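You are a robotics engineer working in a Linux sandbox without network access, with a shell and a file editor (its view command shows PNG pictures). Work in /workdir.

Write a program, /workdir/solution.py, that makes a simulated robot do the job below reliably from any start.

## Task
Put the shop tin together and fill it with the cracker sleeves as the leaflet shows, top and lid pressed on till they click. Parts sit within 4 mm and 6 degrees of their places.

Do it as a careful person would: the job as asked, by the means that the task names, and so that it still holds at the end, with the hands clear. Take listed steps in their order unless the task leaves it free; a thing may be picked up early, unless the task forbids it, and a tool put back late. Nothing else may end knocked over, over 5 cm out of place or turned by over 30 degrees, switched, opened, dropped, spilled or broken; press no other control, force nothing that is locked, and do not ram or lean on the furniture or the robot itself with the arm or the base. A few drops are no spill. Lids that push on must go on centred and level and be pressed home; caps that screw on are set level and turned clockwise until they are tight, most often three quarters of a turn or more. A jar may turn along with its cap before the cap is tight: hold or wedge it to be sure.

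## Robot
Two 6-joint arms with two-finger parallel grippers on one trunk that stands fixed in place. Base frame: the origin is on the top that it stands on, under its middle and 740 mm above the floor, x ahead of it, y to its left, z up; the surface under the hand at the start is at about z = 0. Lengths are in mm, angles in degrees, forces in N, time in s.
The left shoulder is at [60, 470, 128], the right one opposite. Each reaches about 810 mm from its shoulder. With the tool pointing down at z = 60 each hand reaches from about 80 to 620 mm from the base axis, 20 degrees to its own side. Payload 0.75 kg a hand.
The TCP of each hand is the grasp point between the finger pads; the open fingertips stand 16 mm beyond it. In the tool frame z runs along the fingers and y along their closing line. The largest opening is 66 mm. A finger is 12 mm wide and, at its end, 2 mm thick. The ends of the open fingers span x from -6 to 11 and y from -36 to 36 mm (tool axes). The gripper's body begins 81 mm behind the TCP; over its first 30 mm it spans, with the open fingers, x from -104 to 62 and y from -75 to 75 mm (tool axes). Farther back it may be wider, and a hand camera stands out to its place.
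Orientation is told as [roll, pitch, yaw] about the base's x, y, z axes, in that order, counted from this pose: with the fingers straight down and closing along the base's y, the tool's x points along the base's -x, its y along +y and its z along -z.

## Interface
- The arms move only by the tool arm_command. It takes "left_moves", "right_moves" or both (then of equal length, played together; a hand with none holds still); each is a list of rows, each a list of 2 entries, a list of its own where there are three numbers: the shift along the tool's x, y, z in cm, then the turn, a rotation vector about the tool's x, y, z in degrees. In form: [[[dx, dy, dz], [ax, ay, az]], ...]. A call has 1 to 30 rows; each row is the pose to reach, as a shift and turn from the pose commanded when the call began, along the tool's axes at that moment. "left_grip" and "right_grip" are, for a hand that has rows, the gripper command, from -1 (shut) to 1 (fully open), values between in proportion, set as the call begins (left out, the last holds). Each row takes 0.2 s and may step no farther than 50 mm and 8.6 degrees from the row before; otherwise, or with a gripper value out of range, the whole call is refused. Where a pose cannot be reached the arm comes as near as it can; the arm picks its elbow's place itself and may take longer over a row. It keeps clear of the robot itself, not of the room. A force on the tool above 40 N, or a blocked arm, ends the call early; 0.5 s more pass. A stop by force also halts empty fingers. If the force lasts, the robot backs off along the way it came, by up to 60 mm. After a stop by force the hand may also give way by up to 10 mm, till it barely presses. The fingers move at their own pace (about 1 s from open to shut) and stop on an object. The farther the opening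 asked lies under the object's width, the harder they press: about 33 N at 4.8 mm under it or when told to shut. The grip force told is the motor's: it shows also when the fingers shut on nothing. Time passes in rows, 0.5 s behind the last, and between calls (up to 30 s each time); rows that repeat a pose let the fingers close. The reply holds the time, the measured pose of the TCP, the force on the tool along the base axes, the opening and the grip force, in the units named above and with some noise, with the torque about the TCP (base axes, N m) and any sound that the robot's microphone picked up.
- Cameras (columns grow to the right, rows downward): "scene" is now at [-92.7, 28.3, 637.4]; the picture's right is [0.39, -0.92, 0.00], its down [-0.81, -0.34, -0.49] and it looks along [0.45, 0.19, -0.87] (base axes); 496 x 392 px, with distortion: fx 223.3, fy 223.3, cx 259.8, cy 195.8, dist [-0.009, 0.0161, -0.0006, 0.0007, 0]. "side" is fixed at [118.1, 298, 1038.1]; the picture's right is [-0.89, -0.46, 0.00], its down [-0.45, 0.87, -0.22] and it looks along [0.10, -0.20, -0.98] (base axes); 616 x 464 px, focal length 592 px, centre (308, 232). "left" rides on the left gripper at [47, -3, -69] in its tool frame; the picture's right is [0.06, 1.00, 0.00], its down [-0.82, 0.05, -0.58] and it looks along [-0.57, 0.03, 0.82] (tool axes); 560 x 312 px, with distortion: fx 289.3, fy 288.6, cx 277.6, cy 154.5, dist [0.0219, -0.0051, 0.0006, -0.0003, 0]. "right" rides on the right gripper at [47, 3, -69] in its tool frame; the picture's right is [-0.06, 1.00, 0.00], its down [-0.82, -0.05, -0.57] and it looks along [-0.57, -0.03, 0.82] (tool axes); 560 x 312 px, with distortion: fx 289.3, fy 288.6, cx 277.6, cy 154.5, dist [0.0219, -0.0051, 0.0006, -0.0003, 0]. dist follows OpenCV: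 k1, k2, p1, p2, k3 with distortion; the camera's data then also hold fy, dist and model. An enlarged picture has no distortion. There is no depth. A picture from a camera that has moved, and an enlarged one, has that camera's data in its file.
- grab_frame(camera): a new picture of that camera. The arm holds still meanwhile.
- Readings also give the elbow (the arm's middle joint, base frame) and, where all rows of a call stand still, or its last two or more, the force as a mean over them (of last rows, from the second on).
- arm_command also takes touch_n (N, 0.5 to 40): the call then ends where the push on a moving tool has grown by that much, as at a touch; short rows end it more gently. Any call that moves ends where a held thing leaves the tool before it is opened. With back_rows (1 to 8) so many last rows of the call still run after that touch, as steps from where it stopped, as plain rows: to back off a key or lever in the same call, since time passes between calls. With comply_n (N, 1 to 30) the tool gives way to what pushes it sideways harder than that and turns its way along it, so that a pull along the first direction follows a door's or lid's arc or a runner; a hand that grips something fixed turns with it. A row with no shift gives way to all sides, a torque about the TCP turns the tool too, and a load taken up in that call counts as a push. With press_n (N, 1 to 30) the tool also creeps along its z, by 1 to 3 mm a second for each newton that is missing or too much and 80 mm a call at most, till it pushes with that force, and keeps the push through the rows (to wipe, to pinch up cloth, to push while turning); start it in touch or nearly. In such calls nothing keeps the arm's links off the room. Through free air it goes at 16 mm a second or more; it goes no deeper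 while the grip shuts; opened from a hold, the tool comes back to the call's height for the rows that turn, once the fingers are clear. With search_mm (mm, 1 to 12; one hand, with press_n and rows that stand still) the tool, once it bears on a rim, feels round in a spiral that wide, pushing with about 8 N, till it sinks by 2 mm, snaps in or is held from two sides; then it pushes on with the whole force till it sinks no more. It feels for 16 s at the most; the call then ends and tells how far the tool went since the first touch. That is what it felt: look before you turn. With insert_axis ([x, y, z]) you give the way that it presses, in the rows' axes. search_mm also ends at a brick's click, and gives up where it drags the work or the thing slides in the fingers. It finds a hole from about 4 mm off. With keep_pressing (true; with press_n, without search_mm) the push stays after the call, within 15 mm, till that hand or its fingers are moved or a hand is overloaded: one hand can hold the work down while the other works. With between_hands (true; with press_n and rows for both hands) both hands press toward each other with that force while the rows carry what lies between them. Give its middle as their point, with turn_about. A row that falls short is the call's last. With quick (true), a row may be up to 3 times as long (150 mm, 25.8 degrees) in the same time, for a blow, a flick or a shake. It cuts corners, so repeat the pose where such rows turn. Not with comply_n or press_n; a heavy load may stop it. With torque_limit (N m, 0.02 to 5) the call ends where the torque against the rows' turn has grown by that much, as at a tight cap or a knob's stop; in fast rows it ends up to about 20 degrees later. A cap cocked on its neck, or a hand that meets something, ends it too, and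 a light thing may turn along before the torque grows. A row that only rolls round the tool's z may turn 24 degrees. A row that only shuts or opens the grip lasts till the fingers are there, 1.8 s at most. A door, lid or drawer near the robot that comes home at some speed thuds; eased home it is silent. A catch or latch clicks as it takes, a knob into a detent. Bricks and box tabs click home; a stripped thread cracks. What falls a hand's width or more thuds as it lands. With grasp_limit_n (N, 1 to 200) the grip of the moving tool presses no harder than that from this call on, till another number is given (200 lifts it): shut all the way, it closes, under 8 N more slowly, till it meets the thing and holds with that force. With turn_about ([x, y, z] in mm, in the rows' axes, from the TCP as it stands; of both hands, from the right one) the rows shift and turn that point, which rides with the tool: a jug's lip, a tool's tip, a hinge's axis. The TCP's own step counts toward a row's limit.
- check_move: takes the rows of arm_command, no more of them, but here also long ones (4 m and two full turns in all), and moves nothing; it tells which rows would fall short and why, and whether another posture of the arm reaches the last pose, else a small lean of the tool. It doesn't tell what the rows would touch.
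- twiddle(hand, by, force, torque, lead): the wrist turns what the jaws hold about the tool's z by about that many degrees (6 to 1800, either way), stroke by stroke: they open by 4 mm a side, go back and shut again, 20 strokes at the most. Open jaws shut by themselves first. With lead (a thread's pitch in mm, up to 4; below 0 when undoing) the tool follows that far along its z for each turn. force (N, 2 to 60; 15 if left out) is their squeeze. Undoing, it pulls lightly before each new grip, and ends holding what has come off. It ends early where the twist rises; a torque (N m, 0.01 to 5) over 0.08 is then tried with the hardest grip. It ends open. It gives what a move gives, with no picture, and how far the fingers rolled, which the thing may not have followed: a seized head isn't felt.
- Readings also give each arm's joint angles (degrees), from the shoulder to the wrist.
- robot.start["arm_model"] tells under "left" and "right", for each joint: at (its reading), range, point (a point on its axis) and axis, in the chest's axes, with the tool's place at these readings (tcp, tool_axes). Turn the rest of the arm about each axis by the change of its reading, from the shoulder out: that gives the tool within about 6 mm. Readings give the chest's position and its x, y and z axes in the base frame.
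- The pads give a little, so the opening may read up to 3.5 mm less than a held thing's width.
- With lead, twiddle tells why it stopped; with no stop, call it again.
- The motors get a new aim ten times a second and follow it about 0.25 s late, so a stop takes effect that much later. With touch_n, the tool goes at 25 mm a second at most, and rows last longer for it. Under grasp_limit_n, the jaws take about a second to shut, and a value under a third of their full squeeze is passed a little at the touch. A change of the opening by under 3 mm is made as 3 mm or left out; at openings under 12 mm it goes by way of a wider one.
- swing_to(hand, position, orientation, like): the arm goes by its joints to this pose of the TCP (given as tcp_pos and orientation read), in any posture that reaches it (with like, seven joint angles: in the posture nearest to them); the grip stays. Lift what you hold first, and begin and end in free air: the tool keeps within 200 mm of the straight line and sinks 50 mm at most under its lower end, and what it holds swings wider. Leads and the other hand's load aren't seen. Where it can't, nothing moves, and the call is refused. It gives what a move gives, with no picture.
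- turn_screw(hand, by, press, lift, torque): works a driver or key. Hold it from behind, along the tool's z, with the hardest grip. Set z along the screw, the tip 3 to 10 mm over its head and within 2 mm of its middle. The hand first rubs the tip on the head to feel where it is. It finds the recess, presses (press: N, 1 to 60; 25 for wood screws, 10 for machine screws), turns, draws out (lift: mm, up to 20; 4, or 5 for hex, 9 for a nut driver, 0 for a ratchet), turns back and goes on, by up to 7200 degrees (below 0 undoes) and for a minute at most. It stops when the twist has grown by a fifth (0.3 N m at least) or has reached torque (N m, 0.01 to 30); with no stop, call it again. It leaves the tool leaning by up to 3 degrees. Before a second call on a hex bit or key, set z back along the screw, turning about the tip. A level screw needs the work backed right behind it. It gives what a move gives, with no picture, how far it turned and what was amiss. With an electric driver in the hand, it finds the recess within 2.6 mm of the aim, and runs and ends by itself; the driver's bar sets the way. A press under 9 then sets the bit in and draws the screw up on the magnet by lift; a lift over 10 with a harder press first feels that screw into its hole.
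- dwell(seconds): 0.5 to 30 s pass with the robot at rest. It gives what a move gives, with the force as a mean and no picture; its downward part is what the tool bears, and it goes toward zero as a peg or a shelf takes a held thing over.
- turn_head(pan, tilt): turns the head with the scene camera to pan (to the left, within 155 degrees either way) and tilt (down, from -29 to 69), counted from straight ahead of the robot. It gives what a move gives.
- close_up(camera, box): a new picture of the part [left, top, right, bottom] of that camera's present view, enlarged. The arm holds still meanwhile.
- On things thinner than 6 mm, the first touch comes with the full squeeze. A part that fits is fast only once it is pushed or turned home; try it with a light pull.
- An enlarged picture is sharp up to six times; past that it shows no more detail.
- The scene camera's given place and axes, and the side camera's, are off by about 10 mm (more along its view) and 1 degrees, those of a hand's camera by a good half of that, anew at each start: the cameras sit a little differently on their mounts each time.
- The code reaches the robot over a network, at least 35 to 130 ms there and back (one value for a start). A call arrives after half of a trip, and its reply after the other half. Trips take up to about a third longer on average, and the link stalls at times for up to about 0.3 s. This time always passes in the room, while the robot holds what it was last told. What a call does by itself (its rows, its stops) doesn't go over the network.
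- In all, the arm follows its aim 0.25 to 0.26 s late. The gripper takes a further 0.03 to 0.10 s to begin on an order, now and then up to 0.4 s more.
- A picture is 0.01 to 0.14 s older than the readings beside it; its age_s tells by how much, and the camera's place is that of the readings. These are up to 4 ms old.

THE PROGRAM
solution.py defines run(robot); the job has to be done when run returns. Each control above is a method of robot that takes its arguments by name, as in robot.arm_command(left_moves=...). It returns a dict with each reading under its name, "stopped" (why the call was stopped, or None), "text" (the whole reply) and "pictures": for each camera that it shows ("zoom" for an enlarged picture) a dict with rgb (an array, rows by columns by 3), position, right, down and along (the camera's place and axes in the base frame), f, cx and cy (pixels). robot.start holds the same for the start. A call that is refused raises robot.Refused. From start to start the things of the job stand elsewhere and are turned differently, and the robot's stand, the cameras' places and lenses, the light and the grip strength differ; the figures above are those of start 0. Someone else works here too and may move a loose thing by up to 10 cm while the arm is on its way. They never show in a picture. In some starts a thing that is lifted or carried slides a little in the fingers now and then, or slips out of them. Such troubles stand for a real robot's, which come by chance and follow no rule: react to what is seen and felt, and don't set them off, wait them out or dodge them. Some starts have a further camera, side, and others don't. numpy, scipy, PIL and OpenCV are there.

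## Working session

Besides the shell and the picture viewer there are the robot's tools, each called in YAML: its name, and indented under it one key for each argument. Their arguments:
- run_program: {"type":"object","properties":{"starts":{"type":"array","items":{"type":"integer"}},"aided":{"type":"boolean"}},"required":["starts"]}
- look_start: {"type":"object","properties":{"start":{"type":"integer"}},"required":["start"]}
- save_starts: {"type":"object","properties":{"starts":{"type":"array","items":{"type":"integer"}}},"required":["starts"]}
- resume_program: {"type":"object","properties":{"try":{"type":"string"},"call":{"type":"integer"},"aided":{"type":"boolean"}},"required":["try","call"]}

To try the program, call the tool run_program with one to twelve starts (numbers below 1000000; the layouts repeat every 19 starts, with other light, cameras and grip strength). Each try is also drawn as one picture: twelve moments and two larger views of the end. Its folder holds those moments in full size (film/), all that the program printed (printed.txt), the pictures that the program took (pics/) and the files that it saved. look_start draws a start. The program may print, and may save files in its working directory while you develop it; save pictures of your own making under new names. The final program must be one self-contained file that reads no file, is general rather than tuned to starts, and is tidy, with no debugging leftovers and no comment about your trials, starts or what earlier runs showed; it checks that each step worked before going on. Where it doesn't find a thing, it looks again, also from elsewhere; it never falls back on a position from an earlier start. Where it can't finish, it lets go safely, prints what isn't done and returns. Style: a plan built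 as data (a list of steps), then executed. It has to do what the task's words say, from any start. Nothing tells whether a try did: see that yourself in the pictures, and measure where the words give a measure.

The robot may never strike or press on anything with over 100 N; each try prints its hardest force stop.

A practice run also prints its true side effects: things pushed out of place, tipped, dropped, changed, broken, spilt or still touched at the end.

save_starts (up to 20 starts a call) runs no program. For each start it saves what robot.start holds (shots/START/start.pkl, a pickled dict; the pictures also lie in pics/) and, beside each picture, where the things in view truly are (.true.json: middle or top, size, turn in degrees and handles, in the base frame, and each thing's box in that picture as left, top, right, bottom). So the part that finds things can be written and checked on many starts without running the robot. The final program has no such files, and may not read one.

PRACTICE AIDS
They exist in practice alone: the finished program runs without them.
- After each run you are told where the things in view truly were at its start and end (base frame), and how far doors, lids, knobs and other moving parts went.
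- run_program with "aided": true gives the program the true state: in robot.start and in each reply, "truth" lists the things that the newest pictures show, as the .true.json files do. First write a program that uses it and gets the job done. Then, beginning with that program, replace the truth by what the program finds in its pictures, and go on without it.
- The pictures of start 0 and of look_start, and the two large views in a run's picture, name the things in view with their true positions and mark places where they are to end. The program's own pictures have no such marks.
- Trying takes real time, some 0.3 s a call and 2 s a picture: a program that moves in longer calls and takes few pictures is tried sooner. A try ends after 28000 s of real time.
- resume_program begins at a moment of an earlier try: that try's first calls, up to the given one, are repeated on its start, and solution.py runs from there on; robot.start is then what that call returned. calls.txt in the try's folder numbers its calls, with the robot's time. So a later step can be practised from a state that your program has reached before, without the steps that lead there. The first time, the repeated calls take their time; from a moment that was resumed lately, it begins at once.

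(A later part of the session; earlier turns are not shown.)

```bash
cd /workdir && cat src/00_head* src/10_geom* src/12_solids* src/15_arm*
```

```text
import collections
import contextlib
import functools
import itertools

import cv2
import numpy as np
from scipy.optimize import least_squares
from scipy.spatial.distance import cdist
from scipy.spatial.transform import Rotation


# ---------------------------------------------------------------- geometry

UP = np.array([0.0, 0.0, 1.0])
TOOL_DOWN = np.diag([-1.0, 1.0, -1.0])


def unit(v):
    v = np.asarray(v, float)
    return v / np.maximum(np.linalg.norm(v, axis=-1, keepdims=True), 1e-9)


def rot(vector):
    """Rotation matrix of a rotation vector in degrees."""
    return Rotation.from_rotvec(np.radians(vector)).as_matrix()


def rotvec(matrix):
    return np.degrees(Rotation.from_matrix(matrix).as_rotvec())


def frame(position=(0, 0, 0), axes=np.eye(3)):
    """A pose, or a stack of poses, as homogeneous matrices."""
    pose = np.zeros(np.broadcast_shapes(np.shape(position)[:-1], np.shape(axes)[:-2]) + (4, 4))
    pose[..., :3, :3], pose[..., :3, 3], pose[..., 3, 3] = axes, position, 1
    return pose


def placed(x=0.0, y=0.0, z=0.0, yaw=0.0):
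    return frame((x, y, z), rot([0, 0, yaw]))


def inv(pose):
    return frame(-pose[:3, :3].T @ pose[:3, 3], pose[:3, :3].T)


def apply(pose, points):
    return np.asarray(points, float) @ pose[:3, :3].T + pose[:3, 3]


def wrap(angle, period=360.0):
    return (angle + period / 2) % period - period / 2


def heading(v):
    return float(np.degrees(np.arctan2(v[1], v[0])))


def yaw_of(pose):
    return heading(pose[:3, 0])


def tilt_of(pose):
    return float(np.degrees(np.arccos(np.clip(abs(pose[2, 2]), 0, 1))))


def moved(pose, twist, pivot):
    """The pose shifted by twist[:3] and turned by twist[3:] (degrees) about the pivot."""
    turn = rot(twist[3:])
    return frame(pivot + twist[:3] - turn @ pivot, turn) @ pose


def twist_between(start, end, pivot):
    step = end @ inv(start)
    return np.r_[apply(step, pivot) - pivot, rotvec(step[:3, :3])]


def tool_pose(position, orientation):
    return frame(position, Rotation.from_euler("xyz", orientation, degrees=True).as_matrix() @ TOOL_DOWN)


def orientation_of(pose):
    return Rotation.from_matrix(pose[:3, :3] @ TOOL_DOWN).as_euler("xyz", degrees=True)


def camera_pose(picture):
    u, _, vt = np.linalg.svd(np.array([picture["right"], picture["down"], picture["along"]], float).T)
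    return frame(picture["position"], u @ vt)


def between(start, end, millimetres, degrees):
    """Poses along the straight way from the start (left out) to the end, no farther apart than given."""
    twist = twist_between(start, end, start[:3, 3])
    count = int(max(np.linalg.norm(twist[:3]) / millimetres, np.linalg.norm(twist[3:]) / degrees)) + 1
    return np.array([moved(start, twist * (k + 1) / count, start[:3, 3]) for k in range(count)])


def freedom(shift, turn, axes=np.eye(3)):
    """Columns are twists of one standard deviation, along and about the given axes."""
    spread = np.zeros((6, 6))
    spread[:3, :3] = axes * np.broadcast_to(shift, 3)
    spread[3:, 3:] = axes * np.broadcast_to(turn, 3)
    return spread[:, np.abs(spread).sum(0) > 0]

# ---------------------------------------------------------------- solids, for clearance and lines of sight


class Box:
    def __init__(self, low, high, pose=np.eye(4)):
        self.low, self.high = np.array(low, float), np.array(high, float)
        self.pose, self.back = pose, inv(pose)
        self.corners = apply(pose, list(itertools.product(*zip(low, high))))

    def at(self, pose):
        return Box(self.low, self.high, pose @ self.pose)

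    def distance(self, points):
        local = apply(self.back, points)
        return outside(np.maximum(self.low - local, local - self.high))

    def span(self, origin, way):
        """Where lines, in the solid's own axes, enter and leave it."""
        a, b = (self.low - origin) / way, (self.high - origin) / way
        return np.minimum(a, b).max(-1), np.maximum(a, b).min(-1)

    def cuts(self, eye, points, beyond=False):
        """Whether the line of sight to each point (or on past it) runs through the solid."""
        origin = apply(self.back, eye)
        enter, leave = self.span(origin, apply(self.back, points) - origin + 1e-9)
        return (enter < leave) & (leave > 0) & (beyond | (enter < 1))


class Drum(Box):
    """A cylinder about the z axis of its pose."""

    def __init__(self, radius, bottom, top, pose=np.eye(4)):
        super().__init__([-radius, -radius, bottom], [radius, radius, top], pose)
        self.radius = radius

    def at(self, pose):
        return Drum(self.radius, self.low[2], self.high[2], pose @ self.pose)

    def distance(self, points):
        x, y, z = apply(self.back, points).T
        return outside(np.c_[np.hypot(x, y) - self.radius, np.maximum(self.low[2] - z, z - self.high[2])])

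    def span(self, origin, way):
        enter, leave = super().span(origin, way)
        square = (way[..., :2] ** 2).sum(-1)
        middle = -(way[..., :2] @ origin[:2]) / square
        half = np.sqrt(np.maximum(middle ** 2 - (origin[:2] @ origin[:2] - self.radius ** 2) / square, 0))
        return np.maximum(enter, middle - half), np.minimum(leave, middle + half)


class Balls:
    """A body made of spheres, each given as x, y, z and radius."""

    def __init__(self, *parts):
        self.balls = np.vstack(parts)
        self.centres, self.radii = self.balls[:, :3], self.balls[:, 3]
        self.corners = np.vstack([self.centres + sign * self.radii[:, None] for sign in (-1, 1)])

    def distance(self, points):
        return (cdist(points, self.centres) - self.radii).min(1)

    def cuts(self, eye, points, beyond=False):
        way, to = points - eye, self.centres - eye
        length = np.linalg.norm(way, axis=-1, keepdims=True)
        along = way @ to.T / length
        hit = (to ** 2).sum(1) - along ** 2 < self.radii ** 2
        return (hit & (along > 0) & (beyond | (along < length)) & ((to ** 2).sum(1) > (self.radii + 12) ** 2)).any(-1)

    def clearance(self, solids, enough=40.0):
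        """The narrowest gap to any of the solids."""
        gap = enough
        for solid in solids:
            low, high = solid.corners.min(0), solid.corners.max(0)
            near = np.maximum(low - self.centres, self.centres - high).max(1) < self.radii + max(gap, 0)
            if near.any():
                gap = min(gap, (solid.distance(self.centres[near]) - self.radii[near]).min())
        return gap


def outside(gaps):
    return np.linalg.norm(np.maximum(gaps, 0), axis=-1) + np.minimum(gaps.max(-1), 0)


def bar(start, end, radius):
    """A row of spheres between two points, or between two stacks of points."""
    count = int(np.linalg.norm(np.subtract(end, start), axis=-1).max() / radius) + 2
    centres = np.linspace(start, end, count).reshape(-1, 3)
    return np.c_[centres, np.full(len(centres), radius)]


def balls_at(poses, balls):
    """The spheres as they lie in one pose, or in all of a stack of poses."""
    poses = np.reshape(poses, (-1, 4, 4))
    centres = balls[:, :3] @ np.swapaxes(poses[:, :3, :3], 1, 2) + poses[:, None, :3, 3]
    return np.c_[centres.reshape(-1, 3), np.tile(balls[:, 3], len(poses))]


def cut_by(solids, eye, points, beyond=False):
    hit = np.zeros(np.shape(points)[:-1], bool)
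    for solid in solids:
        hit |= solid.cuts(eye, points, beyond)
    return hit

# ---------------------------------------------------------------- kinematics

JOINTS = [0, 1, 3, 4, 5, 6]


class Chain:
    """Forward and inverse kinematics of one arm, built from the robot's own arm model."""

    def __init__(self, model, chest):
        self.zero = np.array(model["at"])[JOINTS]
        self.low, self.high = np.array(model["range"])[JOINTS].T
        self.points = apply(chest, np.array(model["point"])[JOINTS])
        self.axes = unit(np.array(model["axis"])[JOINTS] @ chest[:3, :3].T)
        u, _, vt = np.linalg.svd(np.array(model["tool_axes"]).T)
        self.tool = chest @ frame(model["tcp"], u @ vt)

    def forward(self, angles):
        """The tool's pose and the places of the joints, for one set of joint angles or a stack of them."""
        pose, places = np.eye(4), []
        for point, axis, turn in zip(self.points, self.axes, np.moveaxis(angles - self.zero, -1, 0)):
            axes = rot(np.multiply.outer(turn, axis))
            pose = pose @ frame(point - axes @ point, axes)
            places.append(pose[..., :3, :3] @ point + pose[..., :3, 3])
        return pose @ self.tool, places

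    def inverse(self, poses, offsets=0.0):
        """Elbow-up joint angles for a stack of tool poses, and each one's margin to the limits (degrees)."""
        poses = np.asarray(poses).reshape(-1, 4, 4)
        shoulder, elbow, wrist = self.points[[1, 2, 4]]
        upper, fore = np.linalg.norm(elbow - shoulder), np.linalg.norm(wrist - elbow)
        ahead = unit((wrist - shoulder) * [1, 1, 0])
        sense = np.sign(self.axes[1] @ np.cross(ahead, UP))
        steps = poses @ inv(self.tool)
        to = steps[:, :3, :3] @ wrist + steps[:, :3, 3] - shoulder
        span = np.linalg.norm(to, axis=1)
        bend = np.arccos(np.clip((span ** 2 - upper ** 2 - fore ** 2) / (2 * upper * fore), -1, 1))
        rise = np.arcsin(to[:, 2] / span) + np.arctan2(fore * np.sin(bend), upper + fore * np.cos(bend))
        rise0, slope0 = (np.arctan2(v[2], v @ ahead) for v in (elbow - shoulder, wrist - elbow))
        turns = np.zeros((len(poses), 6))
        turns[:, 0] = signed_angle(ahead, to, self.axes[0])
        turns[:, 1] = sense * (rise - rise0)
        turns[:, 2] = sense * (rise - bend - slope0) - turns[:, 1]
        about = lambda joint: Rotation.from_rotvec(turns[:, joint, None] * self.axes[joint])
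        rest = (about(0) * about(1) * about(2)).inv() * Rotation.from_matrix(steps[:, :3, :3])
        roll, pitch, spin = self.axes[3:]
        aimed = rest.apply(spin)
        turns[:, 3] = signed_angle(spin, aimed, roll)
        turns[:, 4] = signed_angle(spin, about(3).inv().apply(aimed), pitch)
        turns[:, 5] = signed_angle(pitch, ((about(3) * about(4)).inv() * rest).apply(pitch), spin)
        angles = wrap(self.zero + np.degrees(turns))
        read = angles - offsets
        margin = np.minimum.reduce([np.minimum(read - self.low, self.high - read).min(1), np.degrees(bend) - 14,
                                    read[:, 4] - 15, 110 - abs(read[:, 3])])
        return angles, margin


def signed_angle(start, end, axis):
    """The turn about the axis (radians) that takes the one direction toward the other."""
    along = (np.asarray(start) @ axis) * (np.asarray(end) @ axis)
    return np.arctan2(np.cross(start, end) @ axis, (start * end).sum(-1) - along)
```

```bash
cd /workdir && cat src/20_fit.py src/30_models.py
```

```text
# ---------------------------------------------------------------- pictures and model fitting


def soft(x, low, high):
    return np.clip((x - low) / (high - low), 0, 1)


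class View:
    """A pinhole camera in its pose, and the solids that stand in its way."""

    def __init__(self, picture, pose, blockers=()):
        self.f, self.centre = picture["f"], np.array([picture["cx"], picture["cy"]])
        self.size = np.array(picture["rgb"].shape[1::-1])
        self.pose, self.blockers = pose, list(blockers)

    def depth(self, points):
        return apply(inv(self.pose), points)[..., 2]

    def project(self, points):
        local = apply(inv(self.pose), points)
        return self.centre + self.f * local[..., :2] / np.maximum(local[..., 2:], 1.0)

    def ray(self, pixels):
        flat = (np.asarray(pixels, float) - self.centre) / self.f
        return np.concatenate([flat, np.ones_like(flat[..., :1])], -1) @ self.pose[:3, :3].T

    def on_plane(self, pixels, height):
        ray, eye = self.ray(pixels), self.pose[:3, 3]
        return eye + ray * (height - eye[2]) / np.minimum(ray[..., 2:], -1e-3)

    def inside(self, pixels, margin=3):
        return ((pixels >= margin) & (pixels <= self.size - 1 - margin)).all(-1)


class Shot(View):
    """An undistorted picture, balanced so that the table is grey."""

    def __init__(self, picture, pose, white, blockers=()):
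        super().__init__(picture, pose, blockers)
        self.rgb = picture["rgb"].astype(np.float32) / np.float32(white)
        self.layers = {}

    def layer(self, name, grain=0):
        """A derived picture: smoothed, a colour's mask, that mask with gaps of a grain filled, or a slope."""
        if (name, grain) not in self.layers:
            if name == "smooth":
                layer = cv2.GaussianBlur(self.rgb, (0, 0), 0.9)
            elif name == "tone":
                layer = np.sqrt(self.layer("smooth") + 4)
            elif isinstance(name, tuple):
                layer = cv2.Sobel(self.layer(name[0], grain), cv2.CV_32F, *name[1:], scale=0.125)
            elif grain:
                disc = cv2.getStructuringElement(cv2.MORPH_ELLIPSE, (2 * grain + 1,) * 2)
                layer = cv2.GaussianBlur(cv2.morphologyEx(self.layer(name), cv2.MORPH_CLOSE, disc), (0, 0), grain / 4)
            else:
                layer = likeness(np.log(self.layer("smooth") + 8), name).astype(np.float32)
            self.layers[name, grain] = layer
        return self.layers[name, grain]

    def sample(self, name, pixels, grain=0):
        return sample(self.layer(name, grain), pixels)

    def along(self, name, pixels, normal, grain=0):
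        """A layer's values at the pixels, each as a mean along an edge with the given normal."""
        beside = pixels + np.linspace(-4, 4, 5)[:, None, None, None] * normal[..., ::-1] * [1, -1]
        return np.atleast_3d(self.sample(name, beside, grain).mean(0))

    def slope(self, name, pixels, normal, grain=0):
        """A layer's change per pixel across such edges."""
        across, down = (self.along((name, *order), pixels, normal, grain) for order in ((1, 0), (0, 1)))
        return across * normal[..., :1] + down * normal[..., 1:]


def sample(layer, pixels):
    flat = pixels.reshape(-1, pixels.shape[-2], 2).astype(np.float32)
    values = cv2.remap(layer, flat[..., 0], flat[..., 1], cv2.INTER_LINEAR, borderMode=cv2.BORDER_REPLICATE)
    return values.reshape(pixels.shape[:-1] + values.shape[2:])


# The tint of each material: the logarithms of red and of blue over green, with the table as grey.
TINTS = {"blue": (-0.42, 0.42), "red": (1.0, -0.18), "pink": (0.5, 0.34), "green": (-0.19, -0.38),
         "brown": (0.17, -0.24)}
PALE = {"paper": (4.92, 5.04), "white": (4.0, 4.3)}


def likeness(logs, colour):
    """How much each pixel looks like the material."""
    tint = logs[..., [0, 2]] - logs[..., [1]]
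    if colour in PALE:
        return soft(logs[..., 1], *PALE[colour]) * soft(-np.linalg.norm(tint - [0.04, -0.05], axis=-1), -0.2, -0.1)
    wanted = np.array(TINTS[colour])
    return soft(tint @ wanted / (wanted @ wanted), 0.22, 0.55) * soft(unit(tint) @ unit(wanted), 0.84, 0.94)


def line(start, end, step=3.0):
    """Points along a straight edge, each followed by its direction."""
    start, end = np.array(start, float), np.array(end, float)
    count = max(1, int(round(np.linalg.norm(end - start) / step)))
    share = (np.arange(count)[:, None] + 0.5) / count
    return np.hstack([start + share * (end - start), np.tile(unit(end - start), (count, 1))])


def circle(radius, height, step=2.5):
    angle = np.linspace(0, 2 * np.pi, int(2 * np.pi * radius / step), endpoint=False)
    c, s = np.cos(angle), np.sin(angle)
    return np.c_[radius * c, radius * s, height + 0 * c, -s, c, 0 * c]


def outline(x, y, z):
    ring = [[-x, -y, z], [x, -y, z], [x, y, z], [-x, y, z]]
    return np.vstack([line(ring[k - 1], ring[k]) for k in range(4)])


def edges_at(pose, edges):
    return np.hstack([apply(pose, edges[:, :3]), edges[:, 3:] @ pose[:3, :3].T])


def rim_of(edges, solids, eye, width, depth):
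    """The edge points that lie no deeper than given behind the solids, and on which side free air is."""
    if np.isfinite(depth):
        edges = edges[~cut_by(solids, eye, edges[:, :3] - depth * unit(edges[:, :3] - eye))]
    aside = unit(np.cross(edges[:, :3] - eye, edges[:, 3:]))
    solid = [cut_by(solids, eye, edges[:, :3] + sign * width * aside, True) for sign in (-1, 1)]
    return edges, solid[0].astype(int) - solid[1]


class Model:
    """A kind of thing: the edges by which it is recognised, its solids and its colour.

    It is searched for in the given yaws and looks much the same every period (degrees). A find must reach
    the merit `enough`, a fit in a known place the score `sure`.
    """

    clear, rough = False, 0.0

    def __init__(self, edges, solids, colour, yaws=(0,), period=360, enough=0.55, sure=0.25):
        self.edges, self.solids, self.colour = np.vstack(edges), solids, colour
        self.yaws, self.period, self.enough, self.sure = yaws, period, enough, sure
        corners = np.vstack([solid.corners for solid in solids])
        self.bounds = Box(corners.min(0), corners.max(0))
        self.height = self.bounds.high[2]
        sides = [np.linspace(a, b, int((b - a) / 14) + 2) for a, b in zip(self.bounds.low, self.bounds.high)]
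        grid = np.array(list(itertools.product(*sides)))
        gaps = np.min([solid.distance(grid) for solid in solids], axis=0)
        self.skin = np.pad(grid[(gaps < 2) & (gaps > -12)], ((0, 0), (0, 1)), constant_values=2)
        middle = self.bounds.corners.mean(0)
        self.cloud = middle + 0.88 * (np.random.default_rng(0).permutation(self.skin)[:140, :3] - middle)

    def at(self, pose):
        return [solid.at(pose) for solid in self.solids]

    def corners(self, pose):
        return apply(pose, self.bounds.corners)

    def visible(self, eye):
        """The edge points seen from the eye, and on which side of each lies free air (0: neither)."""
        return rim_of(self.edges, self.solids, eye, 0.7, 0.6)

    def evidence(self, shot, pixels, normal, air, scale):
        """The strength of the edge at each place along the search lines, and how well it suits this thing."""
        strength = np.linalg.norm(shot.slope("tone", pixels, normal), axis=-1)
        before, after = (shot.sample(self.colour, pixels + sign * 2.2 * normal) for sign in (-1, 1))
        unlike = 0.1 if self.colour == "white" else 0.7
        agrees = np.where(air > 0, before * (1 - unlike * after),
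                          np.where(air < 0, after * (1 - unlike * before), 0.4 * (before + after)))
        return strength, saturated(strength, 0.13) * agrees


def saturated(value, half):
    return value ** 2 / (value ** 2 + half ** 2)


class Glass(Model):
    """A clear plate, known by the way that it dims and tints what lies behind its outline."""

    clear = True

    def visible(self, eye):
        edges, air = rim_of(self.edges, self.solids, eye, 0.4, np.inf)
        return edges[air != 0], air[air != 0]

    def evidence(self, shot, pixels, normal, air, scale):
        inner, outer = (shot.along("smooth", pixels + sign * 2.6 * air[..., None] * normal, normal) for sign in (-1, 1))
        tint = np.array([0.83, 1.0, 1.0])
        added = inner - 0.54 * outer
        sheen = np.clip(added @ tint / (tint @ tint), 26, 75)[..., None]
        expected = 0.54 * outer + sheen * tint
        change = np.sqrt(outer + 4) - np.sqrt(expected + 4)
        strength = np.maximum((shot.slope("tone", pixels, normal) * air[..., None] * unit(change)).sum(-1), 0)
        misfit = np.linalg.norm(inner - expected, axis=-1) / (2 + 0.12 * np.linalg.norm(outer - expected, axis=-1))
        return strength, saturated(strength, 0.07) * np.exp(-0.5 * misfit ** 2)


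class Sleeve(Model):
    """A stack of ragged crackers in clear film, known by the outline of its colour and by the rosette on top."""

    rough = 2.0

    def __init__(self, colour, rosette):
        super().__init__([circle(25, 2), circle(22.5, 119)], [Drum(25, 0, 126)], colour, enough=0.85, sure=0.42)
        self.stack, self.rosette, self.ring = [Drum(25, 1, 119)], rosette, circle(11, 120.5, 0.5)

    def visible(self, eye):
        beside = heading(eye) + np.array([-1, 1]) * np.degrees(np.arccos(min(25 / np.hypot(*eye[:2]), 1)))
        flanks = [edges_at(placed(yaw=yaw), line([25.5, 0, 4], [25.5, 0, 116])) for yaw in beside]
        edges, air = rim_of(np.vstack([self.edges] + flanks), self.stack, eye, 2.5, np.inf)
        ring = self.ring[unit(eye - self.ring[:, :3])[:, 2] > 0.5]
        return np.vstack([edges[air != 0], ring]), np.r_[air[air != 0], np.full(len(ring), -1)]

    def evidence(self, shot, pixels, normal, air, scale):
        grain = int(np.clip(3.5 / scale, 2, 14))
        own, other = (shot.slope(colour, pixels, normal, grain)[..., 0] for colour in (self.colour, self.rosette))
        strength = np.maximum(air * (other - own), 0)
        return strength, saturated(strength * (grain / 4 + 0.8), 0.12)


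Sight = collections.namedtuple("Sight", "points pixels pixel normal air push")
Matches = collections.namedtuple("Matches", "slopes offsets weights pixel points")
Fit = collections.namedtuple("Fit", "pose score count information")


def sight(view, model, pose):
    """The model's edge points in view: where they appear, and how far each shifts across its edge per mm."""
    eye = view.pose[:3, 3]
    edges, air = model.visible(apply(inv(pose), eye))
    edges = edges_at(pose, edges)
    points = edges[:, :3]
    pixels, pixel = view.project(points), view.depth(points) / view.f
    rate = lambda way: (view.project(points + 0.1 * way) - pixels) * pixel[:, None] / 0.1
    along = rate(edges[:, 3:])
    keep = view.inside(pixels) & (pixel * view.f > 30) & (np.linalg.norm(along, axis=1) > 0.25)
    keep[keep] = ~cut_by(view.blockers, eye, points[keep])
    normal = unit(np.c_[-along[:, 1], along[:, 0]])
    push = np.stack([(rate(axis) * normal).sum(1) for axis in np.eye(3)], 1)
    return Sight(*(values[keep] for values in (points, pixels, pixel, normal, air, push)))


def slopes_about(points, push, pivot):
    return np.hstack([push, np.radians(np.cross(points - pivot, push))])


def find_edges(shot, model, pose, pivot, reach):
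    """Searches across each visible edge of the model, up to reach mm, for candidates in the picture."""
    points, pixels, pixel, normal, air, push = sight(shot, model, pose)
    if not len(points):
        return None
    reach += 1.5 * model.rough
    steps = int(np.clip(reach / np.median(pixel) / 0.7, 5, 90))
    offsets = np.linspace(-reach, reach, 2 * steps + 1)
    search = pixels[:, None] + (offsets / pixel[:, None])[..., None] * normal[:, None]
    strength, weight = model.evidence(shot, search, normal[:, None], air[:, None], np.median(pixel))
    left, mid, right = strength[:, :-2], strength[:, 1:-1], strength[:, 2:]
    weight = (weight * shot.inside(search, 2))[:, 1:-1] * ((mid > left) & (mid >= right))
    exact = offsets[1:-1] + reach / steps * 0.5 * (left - right) / np.minimum(left - 2 * mid + right, -1e-6)
    best = np.argsort(-weight, axis=1)[:, :8]
    return Matches(slopes_about(points, push, pivot), np.take_along_axis(exact, best, 1),
                   np.take_along_axis(weight, best, 1), np.maximum(pixel, model.rough), points)


def agreement(matches, shifts, blur):
    """For each hypothesis and edge point, the weight and the offset of its best candidate."""
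    width = np.maximum(blur, 0.8 * matches.pixel)[:, None]
    value = matches.weights * np.exp(-0.5 * ((matches.offsets - shifts[..., None]) / width) ** 2)
    best = value.argmax(-1)
    return value.max(-1), matches.offsets[np.arange(len(width)), best]


def best_step(matches, spread, state, blur, scatter):
    """The change of state that lays the edges best on their candidates: random starts, then annealing."""
    slopes = matches.slopes @ spread
    count, size = slopes.shape
    doubt = count / 150
    trials = np.zeros((1, size))
    if scatter:
        trials = np.vstack([trials, np.random.default_rng(0).normal(size=(3000, size)) * scatter])
        grid = np.arange(-60, 61) * blur / 3
        table = agreement(matches, np.repeat(grid[:, None], count, 1), blur)[0]
        cells = np.clip(np.rint(trials @ slopes.T / (blur / 3)) + 60, 0, 120).astype(int)
        merit = table[cells, np.arange(count)].sum(1) - 0.5 * doubt * ((trials + state) ** 2).sum(1)
        trials = trials[np.r_[0, np.argsort(-merit)[:24]]]
    for width in np.repeat(blur * 0.55 ** np.arange(4), 3):
        weight, offset = agreement(matches, trials @ slopes.T, width)
        weight = weight / np.maximum(width, 0.8 * matches.pixel) ** 2
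        normal = np.einsum("tn,ni,nj->tij", weight, slopes, slopes, optimize=True) + doubt * np.eye(size)
        trials = np.linalg.solve(normal, ((weight * offset) @ slopes - doubt * state)[..., None])[..., 0]
    merit = agreement(matches, trials @ slopes.T, width)[0].sum(1) - 0.5 * doubt * ((trials + state) ** 2).sum(1)
    return trials[merit.argmax()]


def fit(shots, model, guess, spread, pivot=None):
    """The pose, near the guess and within the given freedom, in which the model matches the shots."""
    pivot = guess[:3, 3] if pivot is None else pivot
    arms = model.corners(guess) - pivot
    sway = spread[:3].T[:, None] + np.cross(np.radians(spread[3:].T[:, None]), arms)
    doubt = float(np.sqrt((sway ** 2).sum((0, 2)).mean() / 2))
    stages = [(2.5 * doubt + 2, max(doubt / 3.5, 0.8), 1.0), (doubt + 2, max(doubt / 7, 0.7), 0.3), (2.0, 0.5, 0),
              (1.5, 0.3, 0)]
    state, pose = np.zeros(spread.shape[1]), guess
    for reach, blur, scatter in stages:
        centre = pivot + (spread @ state)[:3]
        found = [m for m in (find_edges(shot, model, pose, centre, reach) for shot in shots) if m is not None]
        if not found:
            return Fit(guess, 0.0, 0, np.zeros((6, 6)))
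        matches = Matches(*(np.concatenate([pad(part, name) for part in parts])
                            for name, parts in zip(Matches._fields, zip(*found))))
        step = best_step(matches, spread, state, blur, scatter)
        state = state + step
        pose = moved(guess, spread @ state, pivot)
    weight = agreement(matches, matches.slopes @ spread @ step, 0.3)[0]
    slopes = slopes_about(matches.points, matches.slopes[:, :3], pose[:3, 3])
    information = (slopes.T * weight / np.maximum(matches.pixel, 0.3) ** 2) @ slopes / 10
    return Fit(pose, float(weight.mean()), len(weight), information)


def pad(part, name):
    return np.pad(part, ((0, 0), (0, 8 - part.shape[1]))) if name in ("offsets", "weights") else part


def search(shot, parts, spots, yaws, claimed=()):
    """Poses on the table, best first, in which the parts (models with their places in a group) cover their colours.

    What lies behind a blocker doesn't count against a pose; what a claimed solid covers doesn't count at all.
    The same colour far around, as of a wall, counts against it.
    """
    eye, first = shot.pose[:3, 3], parts[0][0]
    coarse = np.stack(np.meshgrid(*(np.arange(1.5, n, 4) for n in shot.size)), -1)
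    floor = shot.on_plane(coarse.reshape(-1, 2), 0)
    hidden, taken = (cv2.resize(np.float32(cut_by(solids, eye, floor)).reshape(coarse.shape[:2]), tuple(shot.size))
                     for solids in (shot.blockers, claimed))
    mask = np.max([shot.layer(model.colour, 2) for model, _ in parts], axis=0)
    merit = np.maximum(mask - 0.4, (mask - 0.4) * (1 - hidden)) * (1 - cv2.dilate(taken, np.ones((5, 5))))
    cloud = np.vstack([apply(pose, model.cloud) for model, pose in parts])
    rim = outline(*(first.bounds.high[:2] + 14), 0)[::5, :3]

    def merits(points):
        pixels = shot.project(spots[:, None] + points)
        return sample(merit, pixels) * shot.inside(pixels, 0)

    spots = spots[sample(cv2.blur(np.maximum(merit, 0), (21, 21)), shot.project(spots + cloud.mean(0) * UP)) > 0.02]
    if not len(spots):
        return
    scores = []
    for yaw in yaws:
        inner, outer = (apply(placed(yaw=yaw), points) for points in (cloud, rim))
        near = (spots - eye)[:, :2] @ outer[:, :2].T < 0
        scores.append(merits(inner).mean(1) - 1.5 * (np.maximum(merits(outer), 0) * near).sum(1) / near.sum(1))
    window = int(2.5 * np.linalg.norm(np.ptp(cloud, axis=0)) * shot.f / np.median(shot.depth(spots))) + 1
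    around = sample(cv2.blur(mask, (window, window)), shot.project(spots + cloud.mean(0) * UP))
    scores, best = np.max(scores, axis=0) - 0.6 * np.maximum(around - 0.15, 0), np.argmax(scores, axis=0)
    while scores.max() > 0:
        k = scores.argmax()
        yield scores[k], placed(*spots[k], yaws[best[k]])
        scores[np.linalg.norm(spots - spots[k], axis=1) < first.bounds.high[:2].mean()] = 0

# ---------------------------------------------------------------- the parts (mm, origin under the middle)


def tin_models():
    """The tin, and its windows alone. Wall 0 faces its -y, the others follow anticlockwise; wall 2 is solid."""
    edges, windows, solids = [], [], [Box([-68, -68, 0], [68, 68, 4])]
    for wall in range(4):
        lines = [line([-65, -65, 115], [65, -65, 115]), line([-68, -68, 115], [68, -68, 115]),
                 line([-68, -68, 0], [68, -68, 0], 5), line([-68, -68, 0], [-68, -68, 100])]
        boxes = [Box([-69, -70.7, 104], [69, -68, 108])]
        turn = placed(yaw=90 * wall)
        if wall != 2:
            for y in (-68, -65):
                ring = [[-44, y, 24], [44, y, 24], [44, y, 96], [-44, y, 96]]
                windows += [edges_at(turn, line(ring[k - 1], ring[k], 4)) for k in range(4)]
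            boxes += [Box([-68, -68, 0], [68, -65, 24]), Box([-68, -68, 96], [68, -65, 115]),
                      Box([-68, -68, 0], [-44, -65, 115]), Box([44, -68, 0], [68, -65, 115]),
                      Box([-56, -60.3, 0], [-45, -57.3, 113]), Box([45, -60.3, 0], [56, -57.3, 113])]
        else:
            boxes.append(Box([-68, -68, 0], [68, -65, 115]))
        edges.append(edges_at(turn, np.vstack(lines)))
        solids += [box.at(turn) for box in boxes]
    return Model(edges + windows, solids, "blue", range(0, 90, 9), 90), Model(windows, solids, "blue")


def box_edges(x, y, height):
    posts = [line([i * x, j * y, 0], [i * x, j * y, height]) for i in (-1, 1) for j in (-1, 1)]
    return [outline(x, y, 0), outline(x, y, height)] + posts


def plate_model(kind, width, height, colour):
    x = width / 2
    return kind(box_edges(x, 1.5, height), [Box([-x, -1.5, 0], [x, 1.5, height])], colour)


def block_model():
    slots = [line([-50, y + side, 34], [50, y + side, 34]) for y in SLOTS for side in (-2.5, 2.5)]
    return Model(box_edges(50, 108, 34) + slots, [Box([-50, -108, 0], [50, 108, 34])], "brown", range(0, 360, 9), 180)


def top_model():
    collar = [Box([42.1, -5.5, 32], [44.2, 5.5, 50.1], placed(yaw=yaw)) for yaw in range(0, 360, 15)]
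    return Model(box_edges(72, 72, 32) + [circle(44.6, 50.3), circle(42, 50.3)],
                 [Box([-72, -72, 0], [72, 72, 32])] + collar, "blue", range(0, 90, 9), 90)


def leaflet_model():
    slope = frame((0, -94, 8), rot([-30, 0, 0]))
    ring = apply(slope, [[-210, 0, 0], [210, 0, 0], [210, 0, 297], [-210, 0, 297]])
    return Model([line(ring[k - 1], ring[k], 6) for k in range(4)], [Box([-210, 0, 0], [210, 4, 297], slope)], "paper",
                 range(-120, -59, 6), enough=0.45)


SLOTS = (-90, -45, 0, 45, 90)
TIN, WINDOWS = tin_models()
BLOCK, TOP, LEAFLET = block_model(), top_model(), leaflet_model()
PANE = plate_model(Glass, 104, 124, None)
WHITE, BROWN = plate_model(Model, 118, 100, "white"), plate_model(Model, 118, 100, "brown")
PINK, GREEN = Sleeve("pink", "green"), Sleeve("green", "pink")
LID = Model([circle(49, 0), circle(49, 16.5)], [Drum(49, 0, 16.5), Drum(12.5, 16.5, 40)], "red")


def grasps(points, yaws, tilts):
    """Tool poses at points of a part, turned about its upright axis and tilted about the closing line."""
    return np.array([placed(yaw=yaw) @ frame(point, rot([0, tilt, 0]) @ TOOL_DOWN)
                     for point in points for yaw in yaws for tilt in tilts])


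# How a kind of part is handled: the jaws' opening to take it, their range while they hold it and their opening to
# let it go, the squeeze, the heights of its foot above the tin and where it enters, the turns about its upright
# axis that leave it the same, and whether it stands loose in its seat, with nothing to guide it there.
Kind = collections.namedtuple("Kind", "model grasps opening held release squeeze hover entry turns loose",
                              defaults=(False,))
HALF, QUARTER, ANY = (0, 180), (0, 90, 180, 270), range(0, 360, 15)
TILTS = (0, 12, -12, 24, -24, 36, -36, 48, -48, 60, -60)
THIN, STACK, KNOB = (0.7, 6), (38, 54), (18, 29)
KINDS = {
    "pane": Kind(PANE, grasps([(x, 0, 115) for x in (0, -18, 18)], HALF, TILTS), 26, THIN, 10, 200, 134, 115, HALF),
    "white divider": Kind(WHITE, grasps([(-22, 0, 91), (22, 0, 91)], HALF, TILTS), 26, THIN, 12, 200, 146, 128, HALF),
    "brown divider": Kind(BROWN, grasps([(-28, 0, 91), (28, 0, 91)], HALF, TILTS), 26, THIN, 12, 200, 146, 128, HALF),
    "pink sleeve": Kind(PINK, grasps([(0, 0, 122)], ANY, TILTS), 66, STACK, 57, 6, 146, 130, ANY, True),
    "green sleeve": Kind(GREEN, grasps([(0, 0, 122)], ANY, TILTS), 66, STACK, 57, 6, 146, 130, ANY, True),
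    "top": Kind(TOP, grasps([(0, -43.3, 53), (0, 43.3, 53)], ANY, (0, 8, -8, 16, -16, 24, -24)), 22, THIN, 14, 200,
                148, 115, QUARTER),
    "lid": Kind(LID, grasps([(0, 0, 37)], ANY, TILTS), 50, KNOB, 44, 200, 175, 156, ANY),
}

# Where open fingers press on the very middle of a part: wedged into the top's collar, or astride the lid's knob.
PRESSES = {"top": (grasps([(0, 0, 54)], ANY, TILTS), 66),
           "lid": (grasps([(0, 0, 17)], ANY, TILTS) @ placed(z=-16), 46)}

# Seats are in the tin's axes: its solid wall is the back one, at +y.
Step = collections.namedtuple("Step", "action what kind seat", defaults=(None, None))
PLAN = [
    Step("look_round", "find the tin"),
    Step("calibrate", "calibrate the hands and cameras on the tin"),
    Step("take_stock", "find the parts"),
    Step("fit_in", "fit the front pane", "pane", placed(0, -61.5, 4)),
    Step("fit_in", "fit the right pane", "pane", placed(61.5, 0, 4, 90)),
    Step("fit_in", "fit the left pane", "pane", placed(-61.5, 0, 4, 90)),
    Step("fit_in", "fit the white divider", "white divider", placed(0, 0, 4)),
    Step("fit_in", "fit the brown divider", "brown divider", placed(0, 0, 4, 90)),
    Step("fit_in", "put a pink sleeve in at the back left", "pink sleeve", placed(-31, 31, 4)),
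    Step("fit_in", "put a pink sleeve in at the front right", "pink sleeve", placed(31, -31, 4)),
    Step("fit_in", "put a green sleeve in at the back right", "green sleeve", placed(31, 31, 4)),
    Step("fit_in", "put a green sleeve in at the front left", "green sleeve", placed(-31, -31, 4)),
    Step("press_on", "put the top on and press it till it clicks", "top", placed(0, 0, 105.5)),
    Step("press_on", "put the lid on and press it till it clicks", "lid", placed(0, 0, 143.5)),
]
```

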